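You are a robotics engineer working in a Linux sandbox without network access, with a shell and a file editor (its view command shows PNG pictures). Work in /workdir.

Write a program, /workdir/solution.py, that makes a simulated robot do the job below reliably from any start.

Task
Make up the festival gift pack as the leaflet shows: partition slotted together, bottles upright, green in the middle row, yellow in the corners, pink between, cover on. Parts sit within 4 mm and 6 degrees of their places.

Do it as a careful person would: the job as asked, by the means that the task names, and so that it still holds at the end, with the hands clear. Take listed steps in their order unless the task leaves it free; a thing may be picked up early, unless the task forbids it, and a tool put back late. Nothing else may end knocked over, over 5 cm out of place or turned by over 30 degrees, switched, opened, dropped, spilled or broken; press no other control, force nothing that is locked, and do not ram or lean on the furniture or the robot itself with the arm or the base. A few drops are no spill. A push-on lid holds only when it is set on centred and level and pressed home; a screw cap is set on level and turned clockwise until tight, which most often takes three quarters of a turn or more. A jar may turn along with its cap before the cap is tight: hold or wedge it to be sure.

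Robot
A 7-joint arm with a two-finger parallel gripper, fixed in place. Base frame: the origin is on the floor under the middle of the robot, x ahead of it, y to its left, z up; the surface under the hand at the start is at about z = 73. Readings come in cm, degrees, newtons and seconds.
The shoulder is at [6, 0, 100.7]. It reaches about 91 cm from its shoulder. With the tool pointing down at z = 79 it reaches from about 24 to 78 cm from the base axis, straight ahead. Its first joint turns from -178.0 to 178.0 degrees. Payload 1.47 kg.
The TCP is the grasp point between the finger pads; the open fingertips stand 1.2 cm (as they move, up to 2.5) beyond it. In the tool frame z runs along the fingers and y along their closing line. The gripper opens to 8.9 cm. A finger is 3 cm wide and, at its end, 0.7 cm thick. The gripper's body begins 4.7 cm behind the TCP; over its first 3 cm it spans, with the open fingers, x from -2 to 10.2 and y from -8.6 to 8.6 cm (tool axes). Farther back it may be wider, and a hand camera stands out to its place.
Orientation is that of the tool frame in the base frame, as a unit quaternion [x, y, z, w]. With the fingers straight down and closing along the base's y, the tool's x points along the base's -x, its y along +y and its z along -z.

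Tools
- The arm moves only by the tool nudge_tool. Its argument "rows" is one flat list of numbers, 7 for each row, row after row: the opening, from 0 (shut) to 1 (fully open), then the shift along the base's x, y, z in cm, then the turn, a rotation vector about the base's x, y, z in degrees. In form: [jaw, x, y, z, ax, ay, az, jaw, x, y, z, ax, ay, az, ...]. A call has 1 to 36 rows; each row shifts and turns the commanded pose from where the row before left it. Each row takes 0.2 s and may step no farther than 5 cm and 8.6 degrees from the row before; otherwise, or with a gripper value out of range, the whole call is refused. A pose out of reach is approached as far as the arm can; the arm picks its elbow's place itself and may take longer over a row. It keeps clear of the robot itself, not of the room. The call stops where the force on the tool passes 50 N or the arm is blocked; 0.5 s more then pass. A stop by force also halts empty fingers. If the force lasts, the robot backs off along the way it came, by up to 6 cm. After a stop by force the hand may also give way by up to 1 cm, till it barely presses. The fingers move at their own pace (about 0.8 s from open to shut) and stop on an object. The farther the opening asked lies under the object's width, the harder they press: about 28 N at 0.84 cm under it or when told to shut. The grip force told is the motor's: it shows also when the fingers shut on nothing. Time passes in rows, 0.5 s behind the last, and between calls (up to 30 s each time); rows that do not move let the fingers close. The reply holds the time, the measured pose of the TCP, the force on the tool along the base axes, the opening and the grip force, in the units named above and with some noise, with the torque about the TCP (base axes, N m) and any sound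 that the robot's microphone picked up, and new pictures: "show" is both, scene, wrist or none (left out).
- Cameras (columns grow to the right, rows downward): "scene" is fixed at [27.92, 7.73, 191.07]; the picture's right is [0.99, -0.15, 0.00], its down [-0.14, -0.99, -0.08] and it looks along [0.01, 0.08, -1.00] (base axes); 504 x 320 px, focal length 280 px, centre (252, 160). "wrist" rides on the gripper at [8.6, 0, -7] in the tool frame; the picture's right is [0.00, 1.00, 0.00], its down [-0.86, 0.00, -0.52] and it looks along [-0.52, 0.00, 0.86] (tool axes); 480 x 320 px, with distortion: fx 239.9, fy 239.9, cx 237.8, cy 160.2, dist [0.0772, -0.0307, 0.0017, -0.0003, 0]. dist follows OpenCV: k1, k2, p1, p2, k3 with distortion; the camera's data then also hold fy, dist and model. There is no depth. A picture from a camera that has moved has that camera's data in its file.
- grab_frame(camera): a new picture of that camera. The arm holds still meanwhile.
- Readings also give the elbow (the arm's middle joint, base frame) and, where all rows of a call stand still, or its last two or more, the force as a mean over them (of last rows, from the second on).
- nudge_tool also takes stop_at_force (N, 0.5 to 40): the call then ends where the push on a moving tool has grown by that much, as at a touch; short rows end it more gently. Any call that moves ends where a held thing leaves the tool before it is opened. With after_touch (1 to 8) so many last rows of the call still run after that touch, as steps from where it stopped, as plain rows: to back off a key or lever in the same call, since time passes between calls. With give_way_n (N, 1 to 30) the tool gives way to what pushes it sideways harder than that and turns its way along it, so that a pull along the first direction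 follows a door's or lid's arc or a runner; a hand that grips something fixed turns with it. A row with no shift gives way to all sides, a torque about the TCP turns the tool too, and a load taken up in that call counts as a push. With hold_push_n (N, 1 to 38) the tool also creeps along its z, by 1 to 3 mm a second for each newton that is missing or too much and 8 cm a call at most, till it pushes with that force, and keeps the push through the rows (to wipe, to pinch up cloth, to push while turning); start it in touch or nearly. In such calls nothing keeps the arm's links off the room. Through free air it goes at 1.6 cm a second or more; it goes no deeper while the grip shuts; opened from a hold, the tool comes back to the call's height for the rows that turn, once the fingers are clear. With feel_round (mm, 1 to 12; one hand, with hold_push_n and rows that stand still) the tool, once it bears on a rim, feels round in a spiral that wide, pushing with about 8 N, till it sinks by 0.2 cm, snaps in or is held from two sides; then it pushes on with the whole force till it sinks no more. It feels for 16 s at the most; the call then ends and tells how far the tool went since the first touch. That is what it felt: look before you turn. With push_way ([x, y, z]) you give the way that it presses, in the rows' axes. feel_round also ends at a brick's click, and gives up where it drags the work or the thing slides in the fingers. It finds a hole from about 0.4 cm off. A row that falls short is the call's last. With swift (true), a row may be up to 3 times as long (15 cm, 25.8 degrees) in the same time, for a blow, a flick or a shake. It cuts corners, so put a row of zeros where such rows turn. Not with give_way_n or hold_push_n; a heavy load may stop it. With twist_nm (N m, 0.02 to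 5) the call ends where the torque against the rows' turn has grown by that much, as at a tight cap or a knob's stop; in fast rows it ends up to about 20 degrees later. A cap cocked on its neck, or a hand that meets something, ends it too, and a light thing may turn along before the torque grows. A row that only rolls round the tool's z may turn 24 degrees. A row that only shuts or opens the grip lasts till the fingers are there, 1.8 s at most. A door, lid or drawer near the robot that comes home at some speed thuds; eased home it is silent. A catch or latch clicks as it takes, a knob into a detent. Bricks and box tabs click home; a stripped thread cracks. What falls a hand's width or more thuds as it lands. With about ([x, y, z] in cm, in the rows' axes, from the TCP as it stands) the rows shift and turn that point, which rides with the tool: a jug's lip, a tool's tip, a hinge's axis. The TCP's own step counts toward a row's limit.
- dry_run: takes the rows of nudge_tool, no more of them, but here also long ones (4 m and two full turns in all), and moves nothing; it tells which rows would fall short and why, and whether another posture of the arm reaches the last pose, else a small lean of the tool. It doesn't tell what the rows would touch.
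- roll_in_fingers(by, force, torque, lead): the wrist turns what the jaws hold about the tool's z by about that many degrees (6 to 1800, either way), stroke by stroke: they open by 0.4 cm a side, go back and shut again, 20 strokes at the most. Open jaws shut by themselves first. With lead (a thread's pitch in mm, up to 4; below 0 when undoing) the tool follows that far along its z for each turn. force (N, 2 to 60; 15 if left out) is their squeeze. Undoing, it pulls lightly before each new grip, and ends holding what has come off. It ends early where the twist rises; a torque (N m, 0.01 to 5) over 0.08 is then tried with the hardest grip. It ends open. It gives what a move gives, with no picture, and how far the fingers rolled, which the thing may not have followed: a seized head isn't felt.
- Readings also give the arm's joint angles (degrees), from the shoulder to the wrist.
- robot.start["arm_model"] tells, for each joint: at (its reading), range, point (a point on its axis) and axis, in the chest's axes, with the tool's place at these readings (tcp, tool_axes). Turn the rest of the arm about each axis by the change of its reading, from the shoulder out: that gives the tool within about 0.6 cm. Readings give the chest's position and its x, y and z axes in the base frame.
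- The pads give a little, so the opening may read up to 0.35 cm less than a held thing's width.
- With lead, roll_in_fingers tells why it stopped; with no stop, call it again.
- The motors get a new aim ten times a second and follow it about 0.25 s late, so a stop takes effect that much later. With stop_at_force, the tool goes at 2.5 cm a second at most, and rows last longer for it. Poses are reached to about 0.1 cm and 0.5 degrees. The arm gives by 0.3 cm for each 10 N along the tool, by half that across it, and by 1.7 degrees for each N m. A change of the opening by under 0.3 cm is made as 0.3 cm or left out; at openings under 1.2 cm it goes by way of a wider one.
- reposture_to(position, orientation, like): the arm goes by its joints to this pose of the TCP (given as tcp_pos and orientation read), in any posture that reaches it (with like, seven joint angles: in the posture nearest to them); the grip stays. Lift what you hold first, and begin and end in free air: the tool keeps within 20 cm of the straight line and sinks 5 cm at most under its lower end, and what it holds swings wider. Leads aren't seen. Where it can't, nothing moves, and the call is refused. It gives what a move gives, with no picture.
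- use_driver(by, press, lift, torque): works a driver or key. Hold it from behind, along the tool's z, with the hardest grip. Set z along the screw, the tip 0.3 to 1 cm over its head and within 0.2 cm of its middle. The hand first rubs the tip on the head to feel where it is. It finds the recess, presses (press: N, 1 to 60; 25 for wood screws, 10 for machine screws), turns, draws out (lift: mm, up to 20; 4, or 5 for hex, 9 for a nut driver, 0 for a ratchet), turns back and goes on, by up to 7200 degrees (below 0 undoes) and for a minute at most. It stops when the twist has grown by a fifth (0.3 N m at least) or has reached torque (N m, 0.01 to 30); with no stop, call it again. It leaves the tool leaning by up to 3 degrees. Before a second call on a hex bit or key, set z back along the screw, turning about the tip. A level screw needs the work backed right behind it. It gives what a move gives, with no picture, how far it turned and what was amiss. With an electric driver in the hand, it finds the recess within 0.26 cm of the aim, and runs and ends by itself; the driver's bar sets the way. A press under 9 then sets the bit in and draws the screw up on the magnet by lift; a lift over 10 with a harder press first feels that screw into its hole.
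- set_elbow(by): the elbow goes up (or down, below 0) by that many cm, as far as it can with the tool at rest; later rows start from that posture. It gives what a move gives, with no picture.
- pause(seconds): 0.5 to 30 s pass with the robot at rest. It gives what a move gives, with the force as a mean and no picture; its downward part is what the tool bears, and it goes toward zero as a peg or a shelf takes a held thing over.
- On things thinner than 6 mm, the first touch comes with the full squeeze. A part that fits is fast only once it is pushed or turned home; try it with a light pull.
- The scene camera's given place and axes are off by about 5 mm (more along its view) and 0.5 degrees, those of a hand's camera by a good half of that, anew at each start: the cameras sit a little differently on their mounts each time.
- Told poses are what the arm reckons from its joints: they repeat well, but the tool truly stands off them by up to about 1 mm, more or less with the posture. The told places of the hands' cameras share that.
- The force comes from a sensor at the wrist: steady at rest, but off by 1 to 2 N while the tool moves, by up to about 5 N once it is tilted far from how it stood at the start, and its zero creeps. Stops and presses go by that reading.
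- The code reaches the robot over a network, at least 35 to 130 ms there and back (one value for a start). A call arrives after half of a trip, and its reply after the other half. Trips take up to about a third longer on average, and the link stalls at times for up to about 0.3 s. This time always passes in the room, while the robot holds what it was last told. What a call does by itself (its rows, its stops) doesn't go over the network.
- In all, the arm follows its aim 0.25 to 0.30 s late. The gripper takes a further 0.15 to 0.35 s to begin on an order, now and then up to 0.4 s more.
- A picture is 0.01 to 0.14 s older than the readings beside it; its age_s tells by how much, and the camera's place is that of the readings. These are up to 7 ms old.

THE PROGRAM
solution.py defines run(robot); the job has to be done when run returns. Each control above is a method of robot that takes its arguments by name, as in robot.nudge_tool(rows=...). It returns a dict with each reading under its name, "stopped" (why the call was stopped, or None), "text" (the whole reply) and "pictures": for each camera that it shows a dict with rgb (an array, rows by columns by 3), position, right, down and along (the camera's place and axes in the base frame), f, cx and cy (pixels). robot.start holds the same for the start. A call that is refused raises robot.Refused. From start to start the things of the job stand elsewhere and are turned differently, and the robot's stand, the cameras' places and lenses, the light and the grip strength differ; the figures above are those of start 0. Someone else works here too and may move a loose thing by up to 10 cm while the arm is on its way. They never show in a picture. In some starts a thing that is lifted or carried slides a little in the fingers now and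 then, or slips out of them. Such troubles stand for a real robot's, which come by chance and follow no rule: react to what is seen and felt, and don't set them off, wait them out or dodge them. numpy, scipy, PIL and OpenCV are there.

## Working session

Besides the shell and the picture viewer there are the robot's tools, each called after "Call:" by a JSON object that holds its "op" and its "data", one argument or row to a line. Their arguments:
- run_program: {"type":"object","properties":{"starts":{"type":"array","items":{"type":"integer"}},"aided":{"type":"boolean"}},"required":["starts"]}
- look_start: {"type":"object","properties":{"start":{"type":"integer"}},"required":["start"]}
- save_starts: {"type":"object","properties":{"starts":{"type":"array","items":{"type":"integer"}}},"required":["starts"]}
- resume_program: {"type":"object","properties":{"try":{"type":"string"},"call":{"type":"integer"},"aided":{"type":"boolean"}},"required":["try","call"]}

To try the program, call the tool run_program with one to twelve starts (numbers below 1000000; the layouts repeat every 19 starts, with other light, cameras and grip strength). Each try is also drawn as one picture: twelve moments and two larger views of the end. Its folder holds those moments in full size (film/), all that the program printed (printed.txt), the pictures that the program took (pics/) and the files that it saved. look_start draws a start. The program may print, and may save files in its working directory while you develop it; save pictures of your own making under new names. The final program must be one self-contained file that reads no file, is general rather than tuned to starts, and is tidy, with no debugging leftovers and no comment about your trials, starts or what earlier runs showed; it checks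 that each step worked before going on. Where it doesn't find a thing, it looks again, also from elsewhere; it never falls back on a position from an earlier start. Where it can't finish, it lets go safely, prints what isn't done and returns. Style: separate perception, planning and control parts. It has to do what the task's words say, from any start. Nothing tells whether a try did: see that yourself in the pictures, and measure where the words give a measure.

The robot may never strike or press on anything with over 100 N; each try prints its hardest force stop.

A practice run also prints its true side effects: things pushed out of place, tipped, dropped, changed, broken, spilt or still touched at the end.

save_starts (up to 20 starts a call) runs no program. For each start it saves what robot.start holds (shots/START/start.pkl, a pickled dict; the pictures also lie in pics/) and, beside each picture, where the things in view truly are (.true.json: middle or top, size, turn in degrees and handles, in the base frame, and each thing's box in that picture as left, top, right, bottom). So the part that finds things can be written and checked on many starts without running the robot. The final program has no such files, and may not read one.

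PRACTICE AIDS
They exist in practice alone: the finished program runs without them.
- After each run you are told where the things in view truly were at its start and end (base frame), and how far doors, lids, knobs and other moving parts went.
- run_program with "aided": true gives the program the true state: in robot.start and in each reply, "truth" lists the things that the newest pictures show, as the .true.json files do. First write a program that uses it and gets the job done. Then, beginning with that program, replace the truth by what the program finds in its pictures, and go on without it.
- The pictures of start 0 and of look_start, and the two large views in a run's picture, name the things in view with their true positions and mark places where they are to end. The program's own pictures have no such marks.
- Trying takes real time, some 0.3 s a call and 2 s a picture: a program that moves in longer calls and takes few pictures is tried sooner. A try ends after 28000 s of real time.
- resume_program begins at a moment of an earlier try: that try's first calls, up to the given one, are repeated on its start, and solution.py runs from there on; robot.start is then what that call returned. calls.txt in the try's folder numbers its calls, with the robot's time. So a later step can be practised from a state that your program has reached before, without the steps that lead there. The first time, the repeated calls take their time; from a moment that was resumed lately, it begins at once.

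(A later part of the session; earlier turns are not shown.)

```bash
cd /workdir && cat src/d_ctl.py
```

```text
# =============================================================================
# Control: the arm
# =============================================================================
class Mishap(Exception):
    """A step went wrong in a way that another attempt may mend."""


class GiveUp(Exception):
    """The job can't be carried on."""


@dataclass
class Load:
    """The part in the fingers."""
    handling: Handling
    held: np.ndarray            # its pose in the tool's frame
    way: list                   # the tool's poses by which it came from where it waited


class Arm:
    """Moves the tool along paths and keeps the latest readings."""

    def __init__(self, robot, camera, planner):
        self.robot, self.camera, self.planner = robot, camera, planner
        self.reply = robot.start
        self.aim = self.pose    # the pose that the arm was last told to hold
        self.opening = self.gap
        self.load = None

    @property
    def pose(self):
        return tool_pose(self.reply)

    @property
    def gap(self):
        return self.reply['finger_gap']

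    @property
    def force(self):
        return np.array(self.reply.get('mean force', self.reply['wrist_force']), float)

    def follow(self, path, opening=None, rest=0, look=False, **options):
        """Runs through a path's poses, then stands for rest rows. Tells whether it touched nothing."""
        if opening is not None:
            self.opening = opening
        path = list(path) + [path[-1]] * rest
        while path:
            rows = self.next_rows(path)
            if look and not path:
                options['show'] = 'wrist'
            self.reply = self.robot.nudge_tool(rows=rows, **options)
            self.take_stock(settled=rest >= 2 and not path)
            if self.reply['stopped']:
                if 'stop_at_force' in options:
                    return False
                raise Mishap(f"the arm was stopped: {self.reply['stopped']}")
        return True

    def next_rows(self, path):
        """Takes as much off the front of a path as one call can run, and moves the aim there."""
        rows = []
        while path and len(rows) < 36:
            steps = steady(self.aim, path[0], 4.9)
            turn = (rotation_of(steps[0]) * rotation_of(self.aim).inv()).as_rotvec(degrees=True)
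            rows.append([min(1.0, self.opening / FULL_GAP), *(steps[0][:3, 3] - self.aim[:3, 3]), *turn])
            self.aim = steps[0]
            if len(steps) == 1:
                path.pop(0)
        return [float(value) for row in rows for value in row]

    def take_stock(self, settled):
        """Brings the aim into line with the readings, and notices if the load is gone."""
        length, turn = separation(self.aim, self.pose)
        if turn > (0.6 if settled else 2.0):
            self.aim = self.pose
        elif self.reply['stopped'] or length > (0.13 if settled else 0.8):
            note('resync', length) if not self.reply['stopped'] else None
            self.aim = frame(self.pose[:3, 3], turn=rotation_of(self.aim))
        if self.load and self.gap < self.load.handling.width / 2:
            self.load = None
            raise Mishap('the part slipped out of the fingers')
        if length > 1.5 and not self.reply['stopped']:
            raise Mishap('the arm fell short of its aim')

    def glide(self, goal, pace=2.5, **options):
        self.follow(straight(self.aim, goal, pace), **options)

    def swing(self, goal, pace=2.8, **options):
        self.follow(self.planner.swing(self.aim, goal, pace), **options)

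    def rise(self, z):
        """Goes up to a height: straight at first, then as the arm's reach allows."""
        if self.aim[2, 3] < z - 0.5:
            free = raised(self.aim, min(6.0, z - self.aim[2, 3]))
            self.follow(straight(self.aim, free, 1.5) + straight(free, self.planner.within_reach(at_least(free, z)), 2.5))

    def travel(self, goal):
        """Takes the empty hand through free air, and brings the elbow back up."""
        try:
            self.reply = self.robot.reposture_to(position=goal[:3, 3].tolist(),
                                                 orientation=rotation_of(goal).as_quat().tolist(),
                                                 like=self.planner.posture(goal).tolist())
        except self.robot.Refused:
            self.swing(goal)
        else:
            self.aim = goal
            self.take_stock(settled=False)

    def view_from(self, pose, opening=None):
        self.swing(pose, 2.2 if self.load else 2.8, opening=opening, rest=2, look=True)
        return self.view()

    def view(self):
        """What the wrist camera showed at the end of the last move."""
        return View(self.camera, self.reply)

    def touches(self, goal, force, pace=0.4):
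        """Creeps toward a goal. Tells whether it met something on the way."""
        return not self.follow(steady(self.aim, goal, pace), stop_at_force=force)

    def creep(self, goal):
        """Creeps to a goal, trying once more after a touch. Tells whether it got there, or very nearly."""
        return any(not self.touches(goal, 5.0) or separation(self.pose, goal)[0] < 0.7 for _ in range(2))

    def lower_into(self, seat, slide):
        """Lowers the load till it stands, at most slide over the seat, and presses it home. Tells whether it could."""
        tare, below = self.force, raised(seat, -0.5)
        for _ in range(8):
            top = at_least(below, self.aim[2, 3])
            near = raised(below, min(top[2, 3] - below[2, 3], 0.9))
            if self.follow([top] + steady(top, near, 0.35) + steady(near, below, 0.15), stop_at_force=3.5):
                return False
            note('down', self.pose[:3, 3] - seat[:3, 3])
            if self.pose[2, 3] - seat[2, 3] < slide:
                return self.press(raised(below, -0.2), tare)
            if not self.ease_past(tare):
                return False
            below[:2, 3] = self.aim[:2, 3]
        return False

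    def press(self, goal, tare):
        """Presses the load down lightly, and eases off again. Tells whether it was borne."""
        if self.touches(goal, 7.0, 0.15):
            return True
        borne = self.force[2] - tare[2] > 3.0
        self.follow([raised(self.aim, self.pose[2, 3] - self.aim[2, 3])])
        return borne

    def ease_past(self, tare):
        """Presses lightly on what the load has caught on and yields sideways. Tells whether it came free."""
        step = np.array([0, 0, -0.12])
        for _ in range(7):
            self.follow([shifted(self.aim, step)], rest=3)
            push = self.force - tare
            note('  press', self.pose[:3, 3], push, self.reply['torque'])
            if step[2] < 0 and push[2] < 0.7 and np.linalg.norm(push[:2]) < 1.0:
                return True
            step = np.r_[np.clip(0.06 * push[:2], -0.1, 0.1), -0.12 if push[2] < 2.8 else 0.0 if push[2] < 4.0 else 0.08]
        return False

    def let_go(self):
        opening, self.load = self.load.handling.opening, None
        self.follow([self.aim], opening, rest=3)


# =============================================================================
# Control: looking for things
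# =============================================================================
class Lookout:
    """Takes the camera about and keeps track of where things are."""

    def __init__(self, arm):
        self.arm, self.camera, self.planner = arm, arm.camera, arm.planner
        self.table = TABLE_Z
        self.base = self.rack = self.cover = self.crate = None
        self.waiting = []       # (colour, pose) of the bottles that aren't packed yet
        self.packed = []        # the poses of the packed bottles, in the base's frame

    def point(self, position, height):
        return np.array([*position[:2], self.table + height])

    def visit(self, stations, opening=None):
        """Takes the empty hand over the top of everything to each station, and yields the views."""
        self.arm.rise(self.table + TRAVEL_HEIGHT)
        self.arm.travel(self.planner.within_reach(at_least(stations[0], self.table + TRAVEL_HEIGHT)))
        for station in stations:
            yield self.arm.view_from(station, opening)

    def survey(self):
        """Looks along the table till it has seen the base, the cover, the strips and the bottles."""
        self.arm.rise(self.table + 39)
        views, caps, racks = [], [], []
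        for bearing in (40, 0, 80, -40, 20, 60, 120, -20, 100):
            station = self.planner.station(self.planner.around(bearing, 56, self.table), 54)
            view, = self.visit([station], FULL_GAP)
            views.append(view)
            self.camera.balance([seen.raw for seen in views])
            if self.base is None and (found := find_base(view, self.table + BASE_HEIGHT)):
                self.base = found.pose
            if self.cover is None and (found := find_cover(view, self.table + BOARD + COVER_HEIGHT)):
                self.cover = found.pose
            if found := find_rack(view, self.table + BOARD + STRIP_HEIGHT):
                racks.append(found)
            caps += [f.pose[:3, 3] for _, f in find_caps([view], *view.footprint(self.table + BOARD + BOTTLE_HEIGHT))]
            if len(views) >= 3 and self.base is not None and self.cover is not None and racks and len(caps) >= 10:
                self.rack, self.crate = max(racks, key=lambda rack: rack[0])[1], np.median(caps, 0)
                return
        raise GiveUp('not all of the parts could be found')

    def calibrate(self):
        """Learns the camera's true seat and the table's height from the empty base."""
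        for _ in range(3):
            centre, stations = self.base[:3, 3], []
            for twist, lean, distance, aside in ((0, 0, 33, 0), (80, 0, 33, 7), (80, 29, 29, -7), (0, 29, 27, 0),
                                                 (-80, 29, 29, 7), (-80, 0, 33, -7), (0, 15, 34, 9)):
                heading = self.planner.homeward(centre) + twist
                stations.append(self.planner.station(centre + aside * unit(heading + 90), distance, heading, lean))
            found = calibrate(self.camera, list(self.visit(stations)), self.base)
            note('calibrated', self.camera.correction, found)
            if found.holds(0.85):
                self.base, self.table = found.pose, found.pose[2, 3] - BASE_HEIGHT
                return
            self.camera.correction = np.zeros(6)
            self.seek_base()
        raise GiveUp('the base could not be measured')

    # ---- the base ------------------------------------------------------------
    def fit_base(self, views, guess):
        """The base's fit near a guess, allowing for all that is known to hide it."""
        load = self.arm.load
        through_cover = load is not None and load.handling is COVER
        for view in views:
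            view.bottles = [pose for _, pose in self.waiting]
            if through_cover:
                view.cover = view.tool @ load.held
            elif load and load.handling is BOTTLE:
                view.bottles.append(view.tool @ load.held)
        shape = CapShape([cap[:3, 3] for cap in self.packed]) if through_cover else BaseShape(self.packed)
        found = fit(views, shape, guess, (0.5, 0.5, 0, 0, 0, 2))
        note('base', found)
        return found

    def update_base(self, views):
        """Measures the base where it was, or wherever else the last view shows it. Tells whether it could."""
        def sure(candidate):
            return candidate.holds(0.5, 30) and candidate.doubt[:2].max() < 0.04

        found = self.fit_base(views, self.base)
        if not sure(found) and (elsewhere := find_base(views[-1], self.base[2, 3], yaw_of(self.base), self.packed)):
            found = self.fit_base(views[-1:], raised(elsewhere.pose, self.base[2, 3] - elsewhere.pose[2, 3]))
        if sure(found):
            self.base = found.pose
        return sure(found)

    def seek_base(self):
        stations = self.planner.stations_round(self.base[:3, 3], 34)
        if not any(self.update_base([view]) for view in self.visit(stations, FULL_GAP)):
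            raise GiveUp('the base could not be found again')

    def base_has_moved(self, view):
        """Whether a close view, which may show only a little of the base, speaks against its last measure."""
        found = self.fit_base([view], self.base)
        return found.support < 0.25 or apart(found.pose, self.base) > 0.3

    def in_base(self, pose):
        return (np.abs(transform(inverse(self.base), pose[:3, 3])[:2]) < LIP_HALF).all()

    # ---- the parts that wait -------------------------------------------------
    def seek_strip(self, kind):
        """The pose of the strip of a kind that is to be taken next."""
        centre = self.point(self.rack[:3, 3], BOARD + STRIP_HEIGHT)
        heading = yaw_of(nearest_way_round(self.rack, self.planner.homeward(centre)))
        for k, view in enumerate(self.visit(self.planner.stations_round(centre, 24, heading), FULL_GAP)):
            half, turn = (6, 6) if k == 0 else (14, 30)
            strips = [pose for found, pose in find_strips(view, frame(centre, heading), (half, half), turn)
                      if found == kind and not self.in_base(pose)]
            note('strips', strips)
            for pose in sorted(strips, key=lambda pose: -apart(pose, self.cover)):
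                close = self.arm.view_from(self.planner.station(pose[:3, 3], 21, yaw_of(pose)))
                found = fit([close], StripShape(kind), pose, (0.5, 0.5, 0, 0, 0, 2), (0.3, 0.15))
                note('strip', found)
                if found.holds(0.4):
                    return found.pose
        raise GiveUp(f'no {kind} strip could be found')

    def count_bottles(self):
        """Lists the bottles that aren't packed, looking from more sides while some are missing."""
        centre = self.point(self.crate, BOARD + BOTTLE_HEIGHT)
        stations = self.planner.stations_round(centre - 6 * unit(self.planner.bearing(centre)), 37)
        views, self.waiting = [], []
        for view in self.visit(stations, FULL_GAP):
            views.append(view)
            if len(views) < 3:
                continue
            for colour, found in find_caps(views[-3:], frame(centre), (32, 32)):
                known = [pose for _, pose in self.waiting] + [self.base @ pose for pose in self.packed]
                if all(apart(found.pose, pose) > 2.5 for pose in known):
                    self.waiting.append((colour, found.pose))
            note('bottles', [(c, p[:3, 3]) for c, p in self.waiting])
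            if len(self.waiting) + len(self.packed) >= BOTTLE_COUNT:
                break

    def next_bottle(self, colour):
        """Strikes the bottle of a colour that is nearest to the base off the list, and returns its pose."""
        if all(other != colour for other, _ in self.waiting):
            self.count_bottles()
        choices = [k for k, (other, _) in enumerate(self.waiting) if other == colour]
        if not choices:
            raise GiveUp(f'no upright {colour} bottle could be found')
        return self.waiting.pop(min(choices, key=lambda k: apart(self.waiting[k][1], self.base)))[1]

    def seek_cover(self):
        """The cover's pose, whether it still waits or lies on the pack."""
        heights = (BOARD + COVER_HEIGHT, BASE_HEIGHT - LEDGE_DEPTH + COVER_HEIGHT)
        stations = [self.planner.stations_round(self.point(pose[:3, 3], height), 26)
                    for pose, height in zip((self.cover, self.base), heights)]
        for view in self.visit([station for pair in zip(*stations) for station in pair], FULL_GAP):
            for height in heights:
                if found := find_cover(view, self.table + height):
                    note('cover', found)
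                    self.cover = found.pose
                    return self.cover
        raise GiveUp('the cover could not be found again')

    # ---- the parts that were put in ------------------------------------------
    def inspect(self, place):
        """Looks at a place from two sides, and if need be from two more. Tells whether its part sits in it."""
        for distance, aside, turn in ((24, 5, 90), (28, 7, 45)):
            seat = self.base @ place.pose
            centre = seat[:3, 3] - 4 * unit(self.planner.bearing(seat[:3, 3]))
            stations = [self.planner.station(centre + side * aside * unit(yaw_of(seat) + turn), distance) for side in (1, -1)]
            views = list(self.visit(stations, FULL_GAP))
            if place.handling is not COVER and not self.update_base(views):
                self.seek_base()
            elif self.shows(views, place):
                return True
        return False

    def shows(self, views, place):
        """Whether the views show a place filled; a bottle that they show there counts as packed."""
        seat = self.base @ place.pose
        if place.handling is STRIP:
            fits = [fit(views, StripShape(place.kind), seat, (0, 0.3, 0.3, 0, 0, 1), (0.3, 0.15))]
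        elif place.handling is BOTTLE:
            fits = [found for colour, found in find_caps(views, seat, (4, 4)) if colour == place.kind]
        else:
            fits = [fit(views, CoverShape, seat, (0.3, 0.3, 0.5, 2, 2, 2))]
        for found in fits:
            length, turn = separation(seat, found.pose)
            note('inspect', place.kind, found.support, (inverse(seat) @ found.pose)[:3, 3], turn)
            if found.holds() and length < 0.4 and turn < 2.0:
                if place.handling is BOTTLE:
                    self.packed.append(inverse(self.base) @ found.pose)
                return True
        return False


# =============================================================================
# Control: the job
# =============================================================================
class Job:
    """Fills the leaflet's places one by one."""

    def __init__(self, robot):
        camera = Camera(robot.start)
        self.planner = Planner(robot.start, camera)
        self.arm = Arm(robot, camera, self.planner)
        self.lookout = Lookout(self.arm)
        self.to_do = leaflet()

    def run(self):
        self.lookout.survey()
        self.lookout.calibrate()
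        while self.to_do:
            self.fill(self.to_do[0])
            self.to_do.pop(0)

    def fill(self, place):
        pick = self.pick_strip if place.handling is STRIP else self.pick_bottle if place.handling is BOTTLE else self.pick_cover
        for _ in range(6):
            try:
                pick(place)
                self.put(place)
            except Mishap as mishap:
                print(f'{place.name}: {mishap}')
                note('MISHAP', mishap)
                self.withdraw()
            if self.lookout.inspect(place):
                return
            self.lookout.waiting = []
        raise GiveUp(f'the {place.name} could not be put in its place')

    # ---- picking -------------------------------------------------------------
    def pick_strip(self, place):
        part = self.lookout.seek_strip(place.kind)
        grip = self.planner.strip_grip(part, place, self.lookout.base, self.lookout.cover)
        hover = raised(shifted(grip.pose(part), grip.aside), 5.6 if any(grip.aside) else 3.2)
        view = self.arm.view_from(hover, STRIP.opening)
        found = fit([view], StripShape(place.kind), part, (0, 0.3, 0, 0, 0, 0), (0.3, 0.15))
        note('strip hover', grip.lean, found)
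        if not found.holds(0.5):
            raise Mishap('the strip is no longer where it was')
        self.take(found.pose, grip, place)

    def pick_bottle(self, place):
        part = self.lookout.next_bottle(place.kind)
        grip = self.planner.bottle_grip(part, place, self.lookout.base)
        stations = [shifted(grip.pose(part), 5 * unit(grip.heading) + [0, 0, 11]), raised(grip.pose(part), 3.9)]
        views = list(self.lookout.visit(stations, BOTTLE.opening))
        found = fit(views, CapShape(), part, (0.5, 0.5, 0.5, 0, 0, 0), (0.4, 0.2, 0.1))
        note('cap', grip.lean, found)
        if not found.holds() or place.kind not in [colour_at(view, found.pose) for view in views]:
            raise Mishap('the bottle is no longer where it was')
        self.take(found.pose, grip, place)

    def pick_cover(self, place):
        part = self.lookout.seek_cover()
        grip = self.planner.cover_grip(part, place, self.lookout.base)
        view = self.arm.view_from(raised(grip.pose(part), 4.5), COVER.opening)
        found = fit([view], CoverShape, part, (0.3, 0.3, 0.3, 0, 0, 1))
        note('cover hover', grip.lean, found)
        if not found.holds():
            raise Mishap('the cover is no longer where it was')
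        self.take(found.pose, grip, place)

    def take(self, part, grip, place):
        """Shuts the fingers on a part from just above it, and lifts it to the carrying height."""
        arm, handling = self.arm, place.handling
        way = self.planner.way_out(grip, part, place, self.lookout.base)
        if not arm.creep(shifted(way[0], grip.aside)):
            raise Mishap('the fingers met something on their way down')
        arm.follow(between(arm.aim, way[0], (0.3, 0.7, 1)), 0.0, rest=3)
        note('gripped', arm.gap, (inverse(arm.pose) @ part)[:3, 3])
        if not 0.5 * handling.width < arm.gap < 1.1 * handling.width + 0.2:
            arm.follow([arm.aim], handling.opening, rest=3)
            raise Mishap('the fingers did not get hold of the part')
        held = inverse(arm.pose) @ part
        held[1, 3] = 0.0        # the fingers centre what they hold
        arm.load = Load(handling, held, way)
        arm.follow([pose for start, end, pace in zip(way, way[1:], (1.2, 2.0, 2.0)) for pose in straight(start, end, pace)])

    # ---- placing -------------------------------------------------------------
    def put(self, place):
        """Sets the load into its place; where it jams, the base is measured anew and the aim varied."""
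        arm, lookout = self.arm, self.lookout
        turn, _ = self.planner.way_round(place, lookout.base, arm.load.held)

        def seat(x=0.0, y=0.0):
            return lookout.base @ place.pose @ frame((x, y, 0), turn) @ inverse(arm.load.held)

        for offset in ((0, 0), (0, 0), (0.13, 0), (-0.13, 0), (0, 0.15), (0, -0.15)):
            stations = self.planner.stations_over_base(raised(seat(), place.drop), lookout.base)
            if not any(lookout.update_base([self.look_past_load(station)]) for station in stations):
                raise Mishap('the base is no longer where it was')
            over, entry = raised(seat(*offset), place.drop), raised(seat(*offset), place.handling.entry + 1.6)
            arm.follow(self.planner.swing(arm.aim, over, 2.0) + straight(over, entry, 2.0), rest=2, look=True)
            note('over', (arm.pose - entry)[:3, 3], self.planner.spare_reach(over))
            if not lookout.base_has_moved(arm.view()) and arm.lower_into(seat(*offset), place.handling.slide):
                note('home', True, (arm.pose - seat())[:3, 3])
                arm.let_go()
                return
            note('AGAIN')
            arm.rise(over[2, 3])
        raise Mishap('the part does not go into its place')

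    def look_past_load(self, station):
        """The view from a station. If the cover is held, the view also tells how it now sits in the fingers."""
        view, load = self.arm.view_from(station), self.arm.load
        if load.handling is COVER:
            found = fit([view], CoverShape, view.tool @ load.held, (0.3, 0.3, 1, 1, 1, 3))
            note('in hand', found.support, (inverse(view.tool @ load.held) @ found.pose)[:3, 3], separation(view.tool @ load.held, found.pose)[1])
            if found.holds():
                load.held = inverse(view.tool) @ found.pose
        return view

    # ---- when something went wrong -------------------------------------------
    def withdraw(self):
        """Puts back what the hand holds, if anything, and takes the hand up into free air."""
        arm = self.arm
        try:
            if arm.load:
                start, lifted, clear, inner = arm.load.way
                arm.rise(inner[2, 3])
                arm.swing(inner, 2.0)
                arm.follow(straight(inner, clear, 2.0) + straight(clear, lifted, 2.0))
                arm.touches(raised(start, -0.3), 4.0)
        except Mishap as mishap:
            print(f'While putting a part back: {mishap}')
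            if arm.load:
                arm.touches(raised(arm.aim, self.lookout.table + 3 - arm.aim[2, 3]), 4.0)
        if arm.load:
            arm.let_go()
        arm.rise(self.lookout.table + TRAVEL_HEIGHT)


def run(robot):
    job = Job(robot)
    try:
        job.run()
    except (GiveUp, Mishap, robot.Refused) as trouble:
        print(f'Stopped: {trouble}.')
        print('Not put in place:', ', '.join(place.name for place in job.to_do))
        with contextlib.suppress(Mishap, robot.Refused):
            job.withdraw()
    else:
        print('The gift pack is made up.')
```

```bash
cd /workdir && cat L.py rep.py endcheck.py t34.py src/x_exp.py; ls runs; cat sheet.py dbg.py show.py | head -120
```

```text
import pickle,re,numpy as np,cv2
import per as P
from per import *
from dbg import overlay
from sheet import sheet
np.set_printoptions(suppress=True,linewidth=200,precision=2)
class Run:
    def __init__(s,name):
        s.d='/workdir/runs/'+name; s.start,s.calls=pickle.load(open(s.d+'/calls.pkl','rb')); s.log=open(s.d+'/log.txt').read().split('\n')
        s.cam=Camera(s.start); s.pics=[k+1 for k,c in enumerate(s.calls) if 'wrist' in c[2].get('pictures',{})]
        s.cam.balance([s.view(k).raw for k in s.pics[:3]])
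        for l in s.log:
            if 'calibrated' in l: s.cam.correction=np.array(re.search(r'\[(.*?)\]',l).group(1).split(),float)
    def r(s,k): return s.calls[k-1][2]
    def view(s,k): return View(s.cam,s.r(k))
    def at(s,word): return [int(l.split()[0][1:]) for l in s.log if l.startswith('#') and (l.split(' ',1)[1]+' ').startswith(word+' ')]
    def truth(s,k,name=''): return [t for t in s.r(k).get('truth',[]) if name in t['name']]
"""dev: short report of a batch"""
import sys,glob,os,re,pickle,numpy as np
for d in sorted(glob.glob(f'/workdir/runs/{sys.argv[1]}_*')):
    if not os.path.exists(d+'/log.txt'): continue
    L=open(d+'/log.txt').read().split('\n'); s,c=pickle.load(open(d+'/calls.pkl','rb'))
    ins=[l for l in L if ' inspect ' in l]
    sup=[float(l.split()[3]) for l in ins]
    print('==',os.path.basename(d),len(c),'calls',c[-1][2]['time_s'],'s; inspects',len(ins),'minsup',min(sup or [0]),'presses',sum('press' in l for l in L),'resync',sum('resync' in l for l in L))
    early=[(l.split()[0],re.search(r'\[(.*?)\]',l).group(1).split()[2]) for l in L if ' home ' in l]
    print('   early',[e for e in early if abs(float(e[1]))>.3])
    for l in L:
        if 'MISHAP' in l or 'AGAIN' in l or l.startswith('   ') and 'press' not in l or 'Error' in l: print('  ',l[:190])
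"""dev: end errors from the truth in an aided run's last pictures"""
import sys,glob,os
from L import *
def check(name):
    R=Run(name); tr=R.r(len(R.calls)).get('truth',[])
    for k in R.pics[-2:]:
        for t in R.r(k).get('truth',[]):
            if not any(t['name']==u['name'] and np.linalg.norm(np.subtract(t['centre'],u['centre']))<.5 for u in tr): tr=tr+[t]
    b=[t for t in tr if 'base' in t['name']]
    if not b: return print(name,'no base')
    B=frame(b[0]['centre'],b[0]['yaw']); worst={}
    for t in tr:
        if t is b[0]: continue
        p=transform(inverse(B),t['centre']); key={'khus':'green','rose':'pink','mang':'yellow','long':'long','shor':'short','gift':'cover'}.get(t['name'][:4])
        if not key: continue
        d=min(np.linalg.norm(p[:2]-pl.pose[:2,3]) for pl in leaflet() if pl.kind==key)
        w=worst.setdefault(key,[0,0,0]); w[0]+=1; w[1]=max(w[1],d); w[2]=max(w[2],t['tilt'])
    print(name,' '.join(f"{k}:{v[0]}/{v[1]:.2f}/{v[2]}" for k,v in worst.items()))
for d in sorted(glob.glob(f'/workdir/runs/{sys.argv[1]}_*')): check(os.path.basename(d))
from L import *
import glob,os,sys
for d in sorted(glob.glob(f'runs/{sys.argv[1]}_*')):
    R=Run(os.path.basename(d)); print('==',d)
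    for l in R.log:
        if 'DROPPED' not in l: 
            if 'SKIP' in l or 'RETRY' in l: print('        ',l[:70])
            continue
        k=int(l.split()[0][1:]); n=l.split()[2]; T=tool_pose(R.r(k-2)); g=R.r(k-2)['finger_gap']
        kind='strip' if g<1 else 'bottle' if g<3.2 else 'cover'
        before=[t for t in R.r(k-2).get('truth',[]) if kind in t['name']]
        if not before: print(k,'?');continue
        b=min(before,key=lambda t:np.hypot(*(np.array(t['centre'][:2])-transform(T,(0,0,2))[:2]))); i=R.r(k-2)['truth'].index(b)
        a=R.r(k+1)['truth'][i]
        base=[t for t in R.start['truth'] if 'base' in t['name']][0]
        p=transform(inverse(frame(base['centre'],base['yaw'])),a['centre'])
        print(k,a['name'][:5],'row',n,'tcp z %.0f'%R.r(k)['tcp_pos'][2],'->',a['centre'],a['yaw'],'tilt',a['tilt'],'BOX' if abs(p[0])<11.5 and abs(p[1])<8.9 else '', 'moved %.1f'%np.hypot(*(np.array(a['centre'])-R.r(k)['tcp_pos'])[:2]))
    def fill(s, place):
        L = s.lookout
        pick = s.pick_strip if place.handling is STRIP else s.pick_bottle if place.handling is BOTTLE else s.pick_cover
        try:
            pick(place); s.put(place); L.inspect(place)
        except GiveUp as e: note('SKIP', e)
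        except Mishap as e:
            note('MISHAP', e); at = s.arm.pose[:3, 3]; s.withdraw()
            views = list(L.visit(s.planner.stations_round(L.point(at, 1), 36)[:3], FULL_GAP))
            note('FALLEN', place.kind, [(t['name'][:5], t['centre'], t['yaw'], t['tilt']) for t in s.arm.reply['truth'] if t['tilt'] > 2 and 'eaflet' not in t['name']])
            if not L.inspect(place):
                L.waiting = []
                try: pick(place); s.put(place); note('RETRY', L.inspect(place))
                except (GiveUp, Mishap) as e: note('SKIP', e); s.withdraw()
002_start1
003_start0
004_start0
005_start0
006_start1
006_start11
006_start14
006_start16
006_start2
006_start3
006_start8
006_start9
007_start0
007_start1
008_start0
008_start1
009_start0
010_start0
010_start1
011_start0
012_start0
013_start0
013_start2
013_start3
013_start4
013_start5
013_start6
014_start0
014_start3
014_start5
015_start1
015_start10
015_start12
015_start2
015_start5
015_start7
016_start11
016_start13
016_start14
016_start15
016_start16
016_start17
016_start18
016_start2
016_start4
016_start6
016_start8
016_start9
017_start0
017_start11
017_start14
017_start2
017_start6
017_start8
import pickle,sys,cv2,numpy as np
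def sheet(ims,out,cols=3,s=1.0):
    ims=[cv2.resize(i,None,fx=s,fy=s,interpolation=cv2.INTER_AREA if s<1 else cv2.INTER_CUBIC) for i in ims]
    h=max(i.shape[0] for i in ims); w=max(i.shape[1] for i in ims); rows=(len(ims)+cols-1)//cols
    M=np.zeros((rows*h,cols*w,3),np.uint8)
    for k,i in enumerate(ims): M[k//cols*h:k//cols*h+i.shape[0],k%cols*w:k%cols*w+i.shape[1]]=np.clip(i,0,255)[...,::-1] if i.ndim==3 else np.clip(i,0,255)[...,None]
    cv2.imwrite(out,M)
if __name__=='__main__':
    S=pickle.load(open(sys.argv[1],'rb'))
    sheet([r['pictures']['wrist']['rgb'] for n,r in S],sys.argv[2])
import cv2,numpy as np
def overlay(P,view,shape,pose,reach=.15,zoom=4,size=None,gain=300):
    t=P.trace(view,shape,pose,reach); e=shape.edges(P.transform(P.inverse(pose),view.eye[:3,3]))
    uv=view.project(P.transform(pose,e.points)); im=np.clip(view.rgb*gain*(0.75+.25*view.clear_pixels()[...,None]),0,255).astype(np.uint8)
    im=cv2.resize(im,None,fx=zoom,fy=zoom,interpolation=cv2.INTER_CUBIC)
    for u in (uv+.5)*zoom: cv2.circle(im,(int(u[0]),int(u[1])),1,(0,0,255),-1)
    er=t.errors(pose) if len(t.pixels) else []
    for u,r in zip((t.pixels+.5)*zoom,er): cv2.circle(im,(int(u[0]),int(u[1])),1,(0,255,255) if abs(r)<.9 else (255,0,0),-1)
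    if size:
        c=((view.project(pose[:3,3])+.5)*zoom).astype(int); im=np.pad(im,((size,size),(size,size),(0,0)))[c[1]+size//2:c[1]+size//2+size,c[0]+size//2:c[0]+size//2+size]
    return im
import sys
from L import *
R=Run(sys.argv[1]); ks=[]
for a in sys.argv[2].split(','):
    if '-' in a: x,y=map(int,a.split('-')); ks+=[k for k in R.pics if x<=k<=y]
    else: ks.append(int(a))
ims=[]
for k in ks:
    im=np.ascontiguousarray(np.clip(R.view(k).rgb*320,0,255).astype(np.uint8)); cv2.putText(im,str(k),(4,20),0,.7,(255,0,0),2); ims.append(im)
sheet(ims,'v/a.png',int(sys.argv[3]) if len(sys.argv)>3 else 4,float(sys.argv[4]) if len(sys.argv)>4 else .8)
```

View /workdir/start0/pics/000_scene.png

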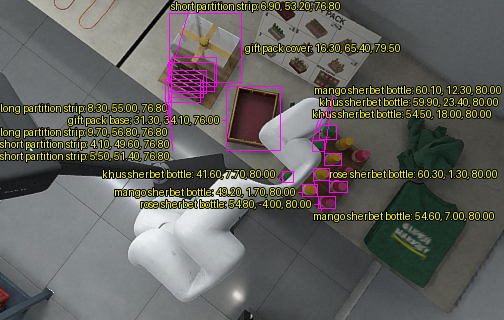

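```bash
cd /workdir && python t34.py 017; python - <<'E'
import json
for t in json.load(open('shots/0/pics/000_scene.true.json')) if __import__('os').path.exists('shots/0/pics/000_scene.true.json') else []: print(t)
E
ls shots/0 shots/0/pics
```

```text
== runs/017_start0
24 long  row 12 tcp z 100 -> [30.4, 37.1, 79.7] -103.0 tilt 17 BOX moved 1.2
         #108 SKIP the part does not go into its place
121 long  row 4 tcp z 89 -> [8.6, 57.1, 76.8] -38.0 tilt 4  moved 0.1
         #210 SKIP the part does not go into its place
223 short row 2 tcp z 87 -> [3.8, 49.5, 77.8] -38.0 tilt 9  moved 0.2
         #239 SKIP the strip is no longer where it was
         #264 SKIP the fingers met something on their way down
         #289 SKIP the fingers met something on their way down
303 khus  row 3 tcp z 95 -> [29.0, 25.8, 80.3] 88.0 tilt 59 BOX moved 6.0
         #399 SKIP the part does not go into its place
         #573 SKIP the part does not go into its place
587 khus  row 11 tcp z 101 -> [34.2, 25.5, 79.5] -36.0 tilt 70 BOX moved 9.6
         #608 SKIP the bottle is no longer where it was
617 khus  row 5 tcp z 101 -> [53.4, 24.1, 76.0] 44.0 tilt 82  moved 13.5
         #707 SKIP the part does not go into its place
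720 rose  row 8 tcp z 101 -> [46.1, 14.9, 76.0] 164.0 tilt 90  moved 11.3
         #753 RETRY True
         #936 SKIP the part does not go into its place
958 mango row 17 tcp z 101 -> [60.1, 12.3, 80.0] 36.0 tilt 0  moved 32.0
         #976 SKIP no upright pink bottle could be found
1014 mango row 2 tcp z 101 -> [49.0, 5.9, 80.0] 74.0 tilt 0  moved 2.5
         #1119 SKIP the part does not go into its place
1133 khus  row 7 tcp z 101 -> [59.9, 23.4, 80.0] 26.0 tilt 0  moved 12.6
         #1154 SKIP the bottle is no longer where it was
1163 gift  row 3 tcp z 100 -> [25.0, 46.2, 83.1] -29.0 tilt 14  moved 5.1
         #1188 SKIP the cover could not be found again
== runs/017_start11
24 long  row 13 tcp z 98 -> [26.9, 44.5, 76.0] -140.0 tilt 135  moved 6.6
         #52 RETRY True
         #61 SKIP no long strip could be found
69 short row 1 tcp z 85 -> [8.4, 45.1, 76.8] -43.0 tilt 1  moved 0.2
         #98 RETRY True
107 short row 2 tcp z 87 -> [10.1, 46.7, 76.8] -43.0 tilt 0  moved 0.1
         #136 RETRY True
146 short row 16 tcp z 100 -> [34.8, 30.6, 82.8] -86.0 tilt 0 BOX moved 1.3
         #166 SKIP no short strip could be found
         #349 SKIP the part does not go into its place
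378 khus  row 18 tcp z 101 -> [37.0, 31.3, 86.3] 42.0 tilt 0 BOX moved 1.7
         #468 SKIP the part does not go into its place
482 rose  row 9 tcp z 101 -> [59.1, 15.1, 80.0] 62.0 tilt 0  moved 3.6
         #515 RETRY True
         #683 SKIP the part does not go into its place
         #726 RETRY True
         #824 SKIP the bottle is no longer where it was
832 mango row 8 tcp z 101 -> [44.3, -3.1, 2.2] -32.0 tilt 90  moved 10.8
         #865 RETRY True
         #1033 SKIP the part does not go into its place
1070 mango row 18 tcp z 101 -> [36.8, 30.7, 86.3] 60.0 tilt 0 BOX moved 0.7
         #1088 SKIP no upright yellow bottle could be found
1096 gift  row 4 tcp z 100 -> [30.4, 62.4, 79.6] -88.0 tilt 165  moved 26.1
         #1121 SKIP the cover is no longer where it was
== runs/017_start14
23 long  row 2 tcp z 87 -> [5.4, 68.0, 78.0] -48.0 tilt 28  moved 1.3
         #51 RETRY True
         #60 SKIP no long strip could be found
69 short row 18 tcp z 100 -> [42.2, 45.9, 78.1] -117.0 tilt 90 BOX moved 4.2
         #87 SKIP the fingers met something on their way down
         #112 SKIP the fingers met something on their way down
         #137 SKIP the fingers met something on their way down
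150 khus  row 11 tcp z 101 -> [33.9, 47.3, 76.0] 101.0 tilt 90 BOX moved 7.2
         #240 SKIP the part does not go into its place
         #418 SKIP the part does not go into its place
432 khus  row 9 tcp z 101 -> [40.6, 45.1, 78.8] 73.0 tilt 57 BOX moved 3.8
         #465 RETRY True
473 khus  row 12 tcp z 101 -> [5.1, 40.8, 2.2] 123.0 tilt 90  moved 36.9
         #494 SKIP the bottle is no longer where it was
504 khus  row 3 tcp z 96 -> [40.6, 45.1, 78.8] 75.0 tilt 57 BOX moved 8.3
520 rose  row 7 tcp z 101 -> [46.1, 31.9, 75.5] 76.0 tilt 101  moved 7.5
         #610 SKIP the part does not go into its place
624 mango row 17 tcp z 101 -> [60.9, 24.7, 80.0] 34.0 tilt 0  moved 31.0
         #716 SKIP the part does not go into its place
         #828 SKIP the part does not go into its place
         #1065 SKIP the base is no longer where it was
1078 mango row 4 tcp z 96 -> [55.6, 19.5, 80.0] 48.0 tilt 0  moved 0.3
         #1113 SKIP the base is no longer where it was
1126 mango row 5 tcp z 97 -> [55.6, 19.5, 80.0] 48.0 tilt 0  moved 13.3
         #1161 SKIP the base is no longer where it was
1175 gift  row 6 tcp z 100 -> [27.7, 58.8, 83.0] -92.0 tilt 15  moved 5.0
         #1197 SKIP the cover is no longer where it was
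== runs/017_start2
25 long  row 1 tcp z 85 -> [40.3, 32.0, 76.8] -89.0 tilt 0  moved 0.2
         #55 RETRY True
64 long  row 6 tcp z 92 -> [43.4, 32.1, 78.0] -89.0 tilt 17  moved 0.9
         #85 SKIP no long strip could be found
95 short row 6 tcp z 88 -> [45.8, -1.2, 76.8] -175.0 tilt 0 BOX moved 0.2
112 short row 9 tcp z 95 -> [28.9, 31.8, 73.1] -89.0 tilt 90  moved 6.8
         #141 RETRY True
         #152 SKIP no short strip could be found
180 khus  row 10 tcp z 101 -> [66.4, -14.2, 75.2] -33.0 tilt 90  moved 22.3
         #269 SKIP the part does not go into its place
284 khus  row 5 tcp z 96 -> [44.4, 6.3, 80.0] 14.0 tilt 0 BOX moved 0.8
         #311 SKIP the arm was stopped: stopped in row 11: the force on the too
411 mango row 9 tcp z 101 -> [48.7, -30.5, 80.0] 3.0 tilt 0  moved 9.4
         #444 RETRY True
452 rose  row 7 tcp z 101 -> [48.8, -19.6, 76.0] -158.0 tilt 90  moved 8.5
         #470 SKIP no upright pink bottle could be found
493 rose  row 3 tcp z 101 -> [48.4, -19.5, 76.0] 179.0 tilt 90  moved 6.8
         #526 RETRY True
534 mango row 7 tcp z 101 -> [43.9, -20.3, 80.0] 65.0 tilt 0  moved 4.9
         #567 RETRY True
         #575 SKIP no upright yellow bottle could be found
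582 gift  row 11 tcp z 100 -> [48.1, 31.7, 80.4] -85.0 tilt 6  moved 4.5
         #595 SKIP the cover is no longer where it was
== runs/017_start6
23 long  row 1 tcp z 85 -> [6.3, 56.5, 76.8] -45.0 tilt 0  moved 0.2
         #52 RETRY True
62 long  row 16 tcp z 100 -> [33.9, 38.8, 79.5] -136.0 tilt 16 BOX moved 1.1
         #82 SKIP no long strip could be found
90 short row 10 tcp z 95 -> [1.3, 51.6, 76.8] -45.0 tilt 1  moved 0.2
         #214 SKIP the part does not go into its place
247 short row 3 tcp z 88 -> [1.3, 51.7, 76.8] -45.0 tilt 1  moved 0.1
         #247 SKIP the part slipped out of the fingers
258 short row 5 tcp z 88 -> [28.8, 33.4, 77.4] -63.0 tilt 0 BOX moved 0.7
         #277 SKIP the fingers met something on their way down
         #451 SKIP the part does not go into its place
         #620 SKIP the part does not go into its place
635 khus  row 6 tcp z 95 -> [28.0, 32.6, 80.0] 104.0 tilt 0 BOX moved 0.8
         #662 SKIP the arm was stopped: stopped in row 11: the force on the too
676 khus  row 5 tcp z 97 -> [57.1, 28.8, 80.0] 29.0 tilt 0  moved 0.3
         #767 SKIP the part does not go into its place
794 rose  row 8 tcp z 101 -> [74.7, -3.7, 75.2] -24.0 tilt 90  moved 19.4
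         #827 RETRY True
835 rose  row 4 tcp z 101 -> [54.0, -1.1, 76.0] -176.0 tilt 90  moved 12.4
         #856 SKIP the bottle is no longer where it was
         #865 SKIP no upright pink bottle could be found
872 mango row 4 tcp z 96 -> [57.6, 19.5, 80.0] 39.0 tilt 0  moved 1.4
         #921 RETRY True
950 mango row 2 tcp z 101 -> [36.0, 46.6, 80.0] 99.0 tilt 0 BOX moved 18.4
         #986 RETRY False
         #994 SKIP no upright yellow bottle could be found
1001 gift  row 17 tcp z 100 -> [-17.7, 18.9, 10.0] -70.0 tilt 139  moved 43.7
         #1026 SKIP the cover could not be found again
== runs/017_start8
23 long  row 2 tcp z 87 -> [47.7, 46.3, 76.8] -102.0 tilt 0  moved 0.2
         #51 RETRY True
60 long  row 1 tcp z 86 -> [49.9, 45.8, 76.8] -102.0 tilt 0  moved 0.4
         #88 RETRY True
99 short row 2 tcp z 94 -> [56.9, 15.6, 76.8] -106.0 tilt 2 BOX moved 0.3
117 short row 10 tcp z 100 -> [61.0, 25.3, 78.1] -86.0 tilt 102  moved 6.0
         #201 SKIP the part does not go into its place
214 short row 2 tcp z 87 -> [45.3, 46.8, 76.8] -102.0 tilt 3  moved 0.3
         #242 RETRY True
257 khus  row 12 tcp z 101 -> [73.9, 2.4, 75.2] -23.0 tilt 90  moved 20.7
         #290 RETRY True
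         #328 SKIP no upright green bottle could be found
336 rose  row 16 tcp z 101 -> [48.5, -20.5, 80.0] -7.0 tilt 0  moved 38.8
         #369 RETRY True
377 mango row 12 tcp z 101 -> [56.9, -13.4, 80.0] -16.0 tilt 0  moved 25.2
         #410 RETRY True
418 rose  row 14 tcp z 101 -> [56.9, -3.8, 76.0] -19.0 tilt 90  moved 14.4
         #436 SKIP no upright pink bottle could be found
         #466 SKIP no upright pink bottle could be found
473 mango row 7 tcp z 100 -> [56.8, -13.3, 80.0] -15.0 tilt 0  moved 0.3
         #563 SKIP the part does not go into its place
576 mango row 12 tcp z 101 -> [49.3, -12.6, 80.0] 3.0 tilt 0  moved 0.3
         #609 RETRY True
618 mango row 0 tcp z 101 -> [37.4, 29.7, 75.2] 99.0 tilt 90  moved 21.9
         #651 RETRY True
658 mango row 6 tcp z 99 -> [49.7, -14.4, 76.0] 71.0 tilt 90  moved 8.3
         #676 SKIP no upright yellow bottle could be found
684 gift  row 19 tcp z 100 -> [56.2, 14.1, 87.3] -16.0 tilt 19 BOX moved 2.3
         #709 SKIP the cover could not be found again
time_s
things
shots/0:
pics
start.pkl

shots/0/pics:
000_scene.json
000_scene.png
000_scene.true.json
000_wrist.json
000_wrist.png
000_wrist.true.json
```

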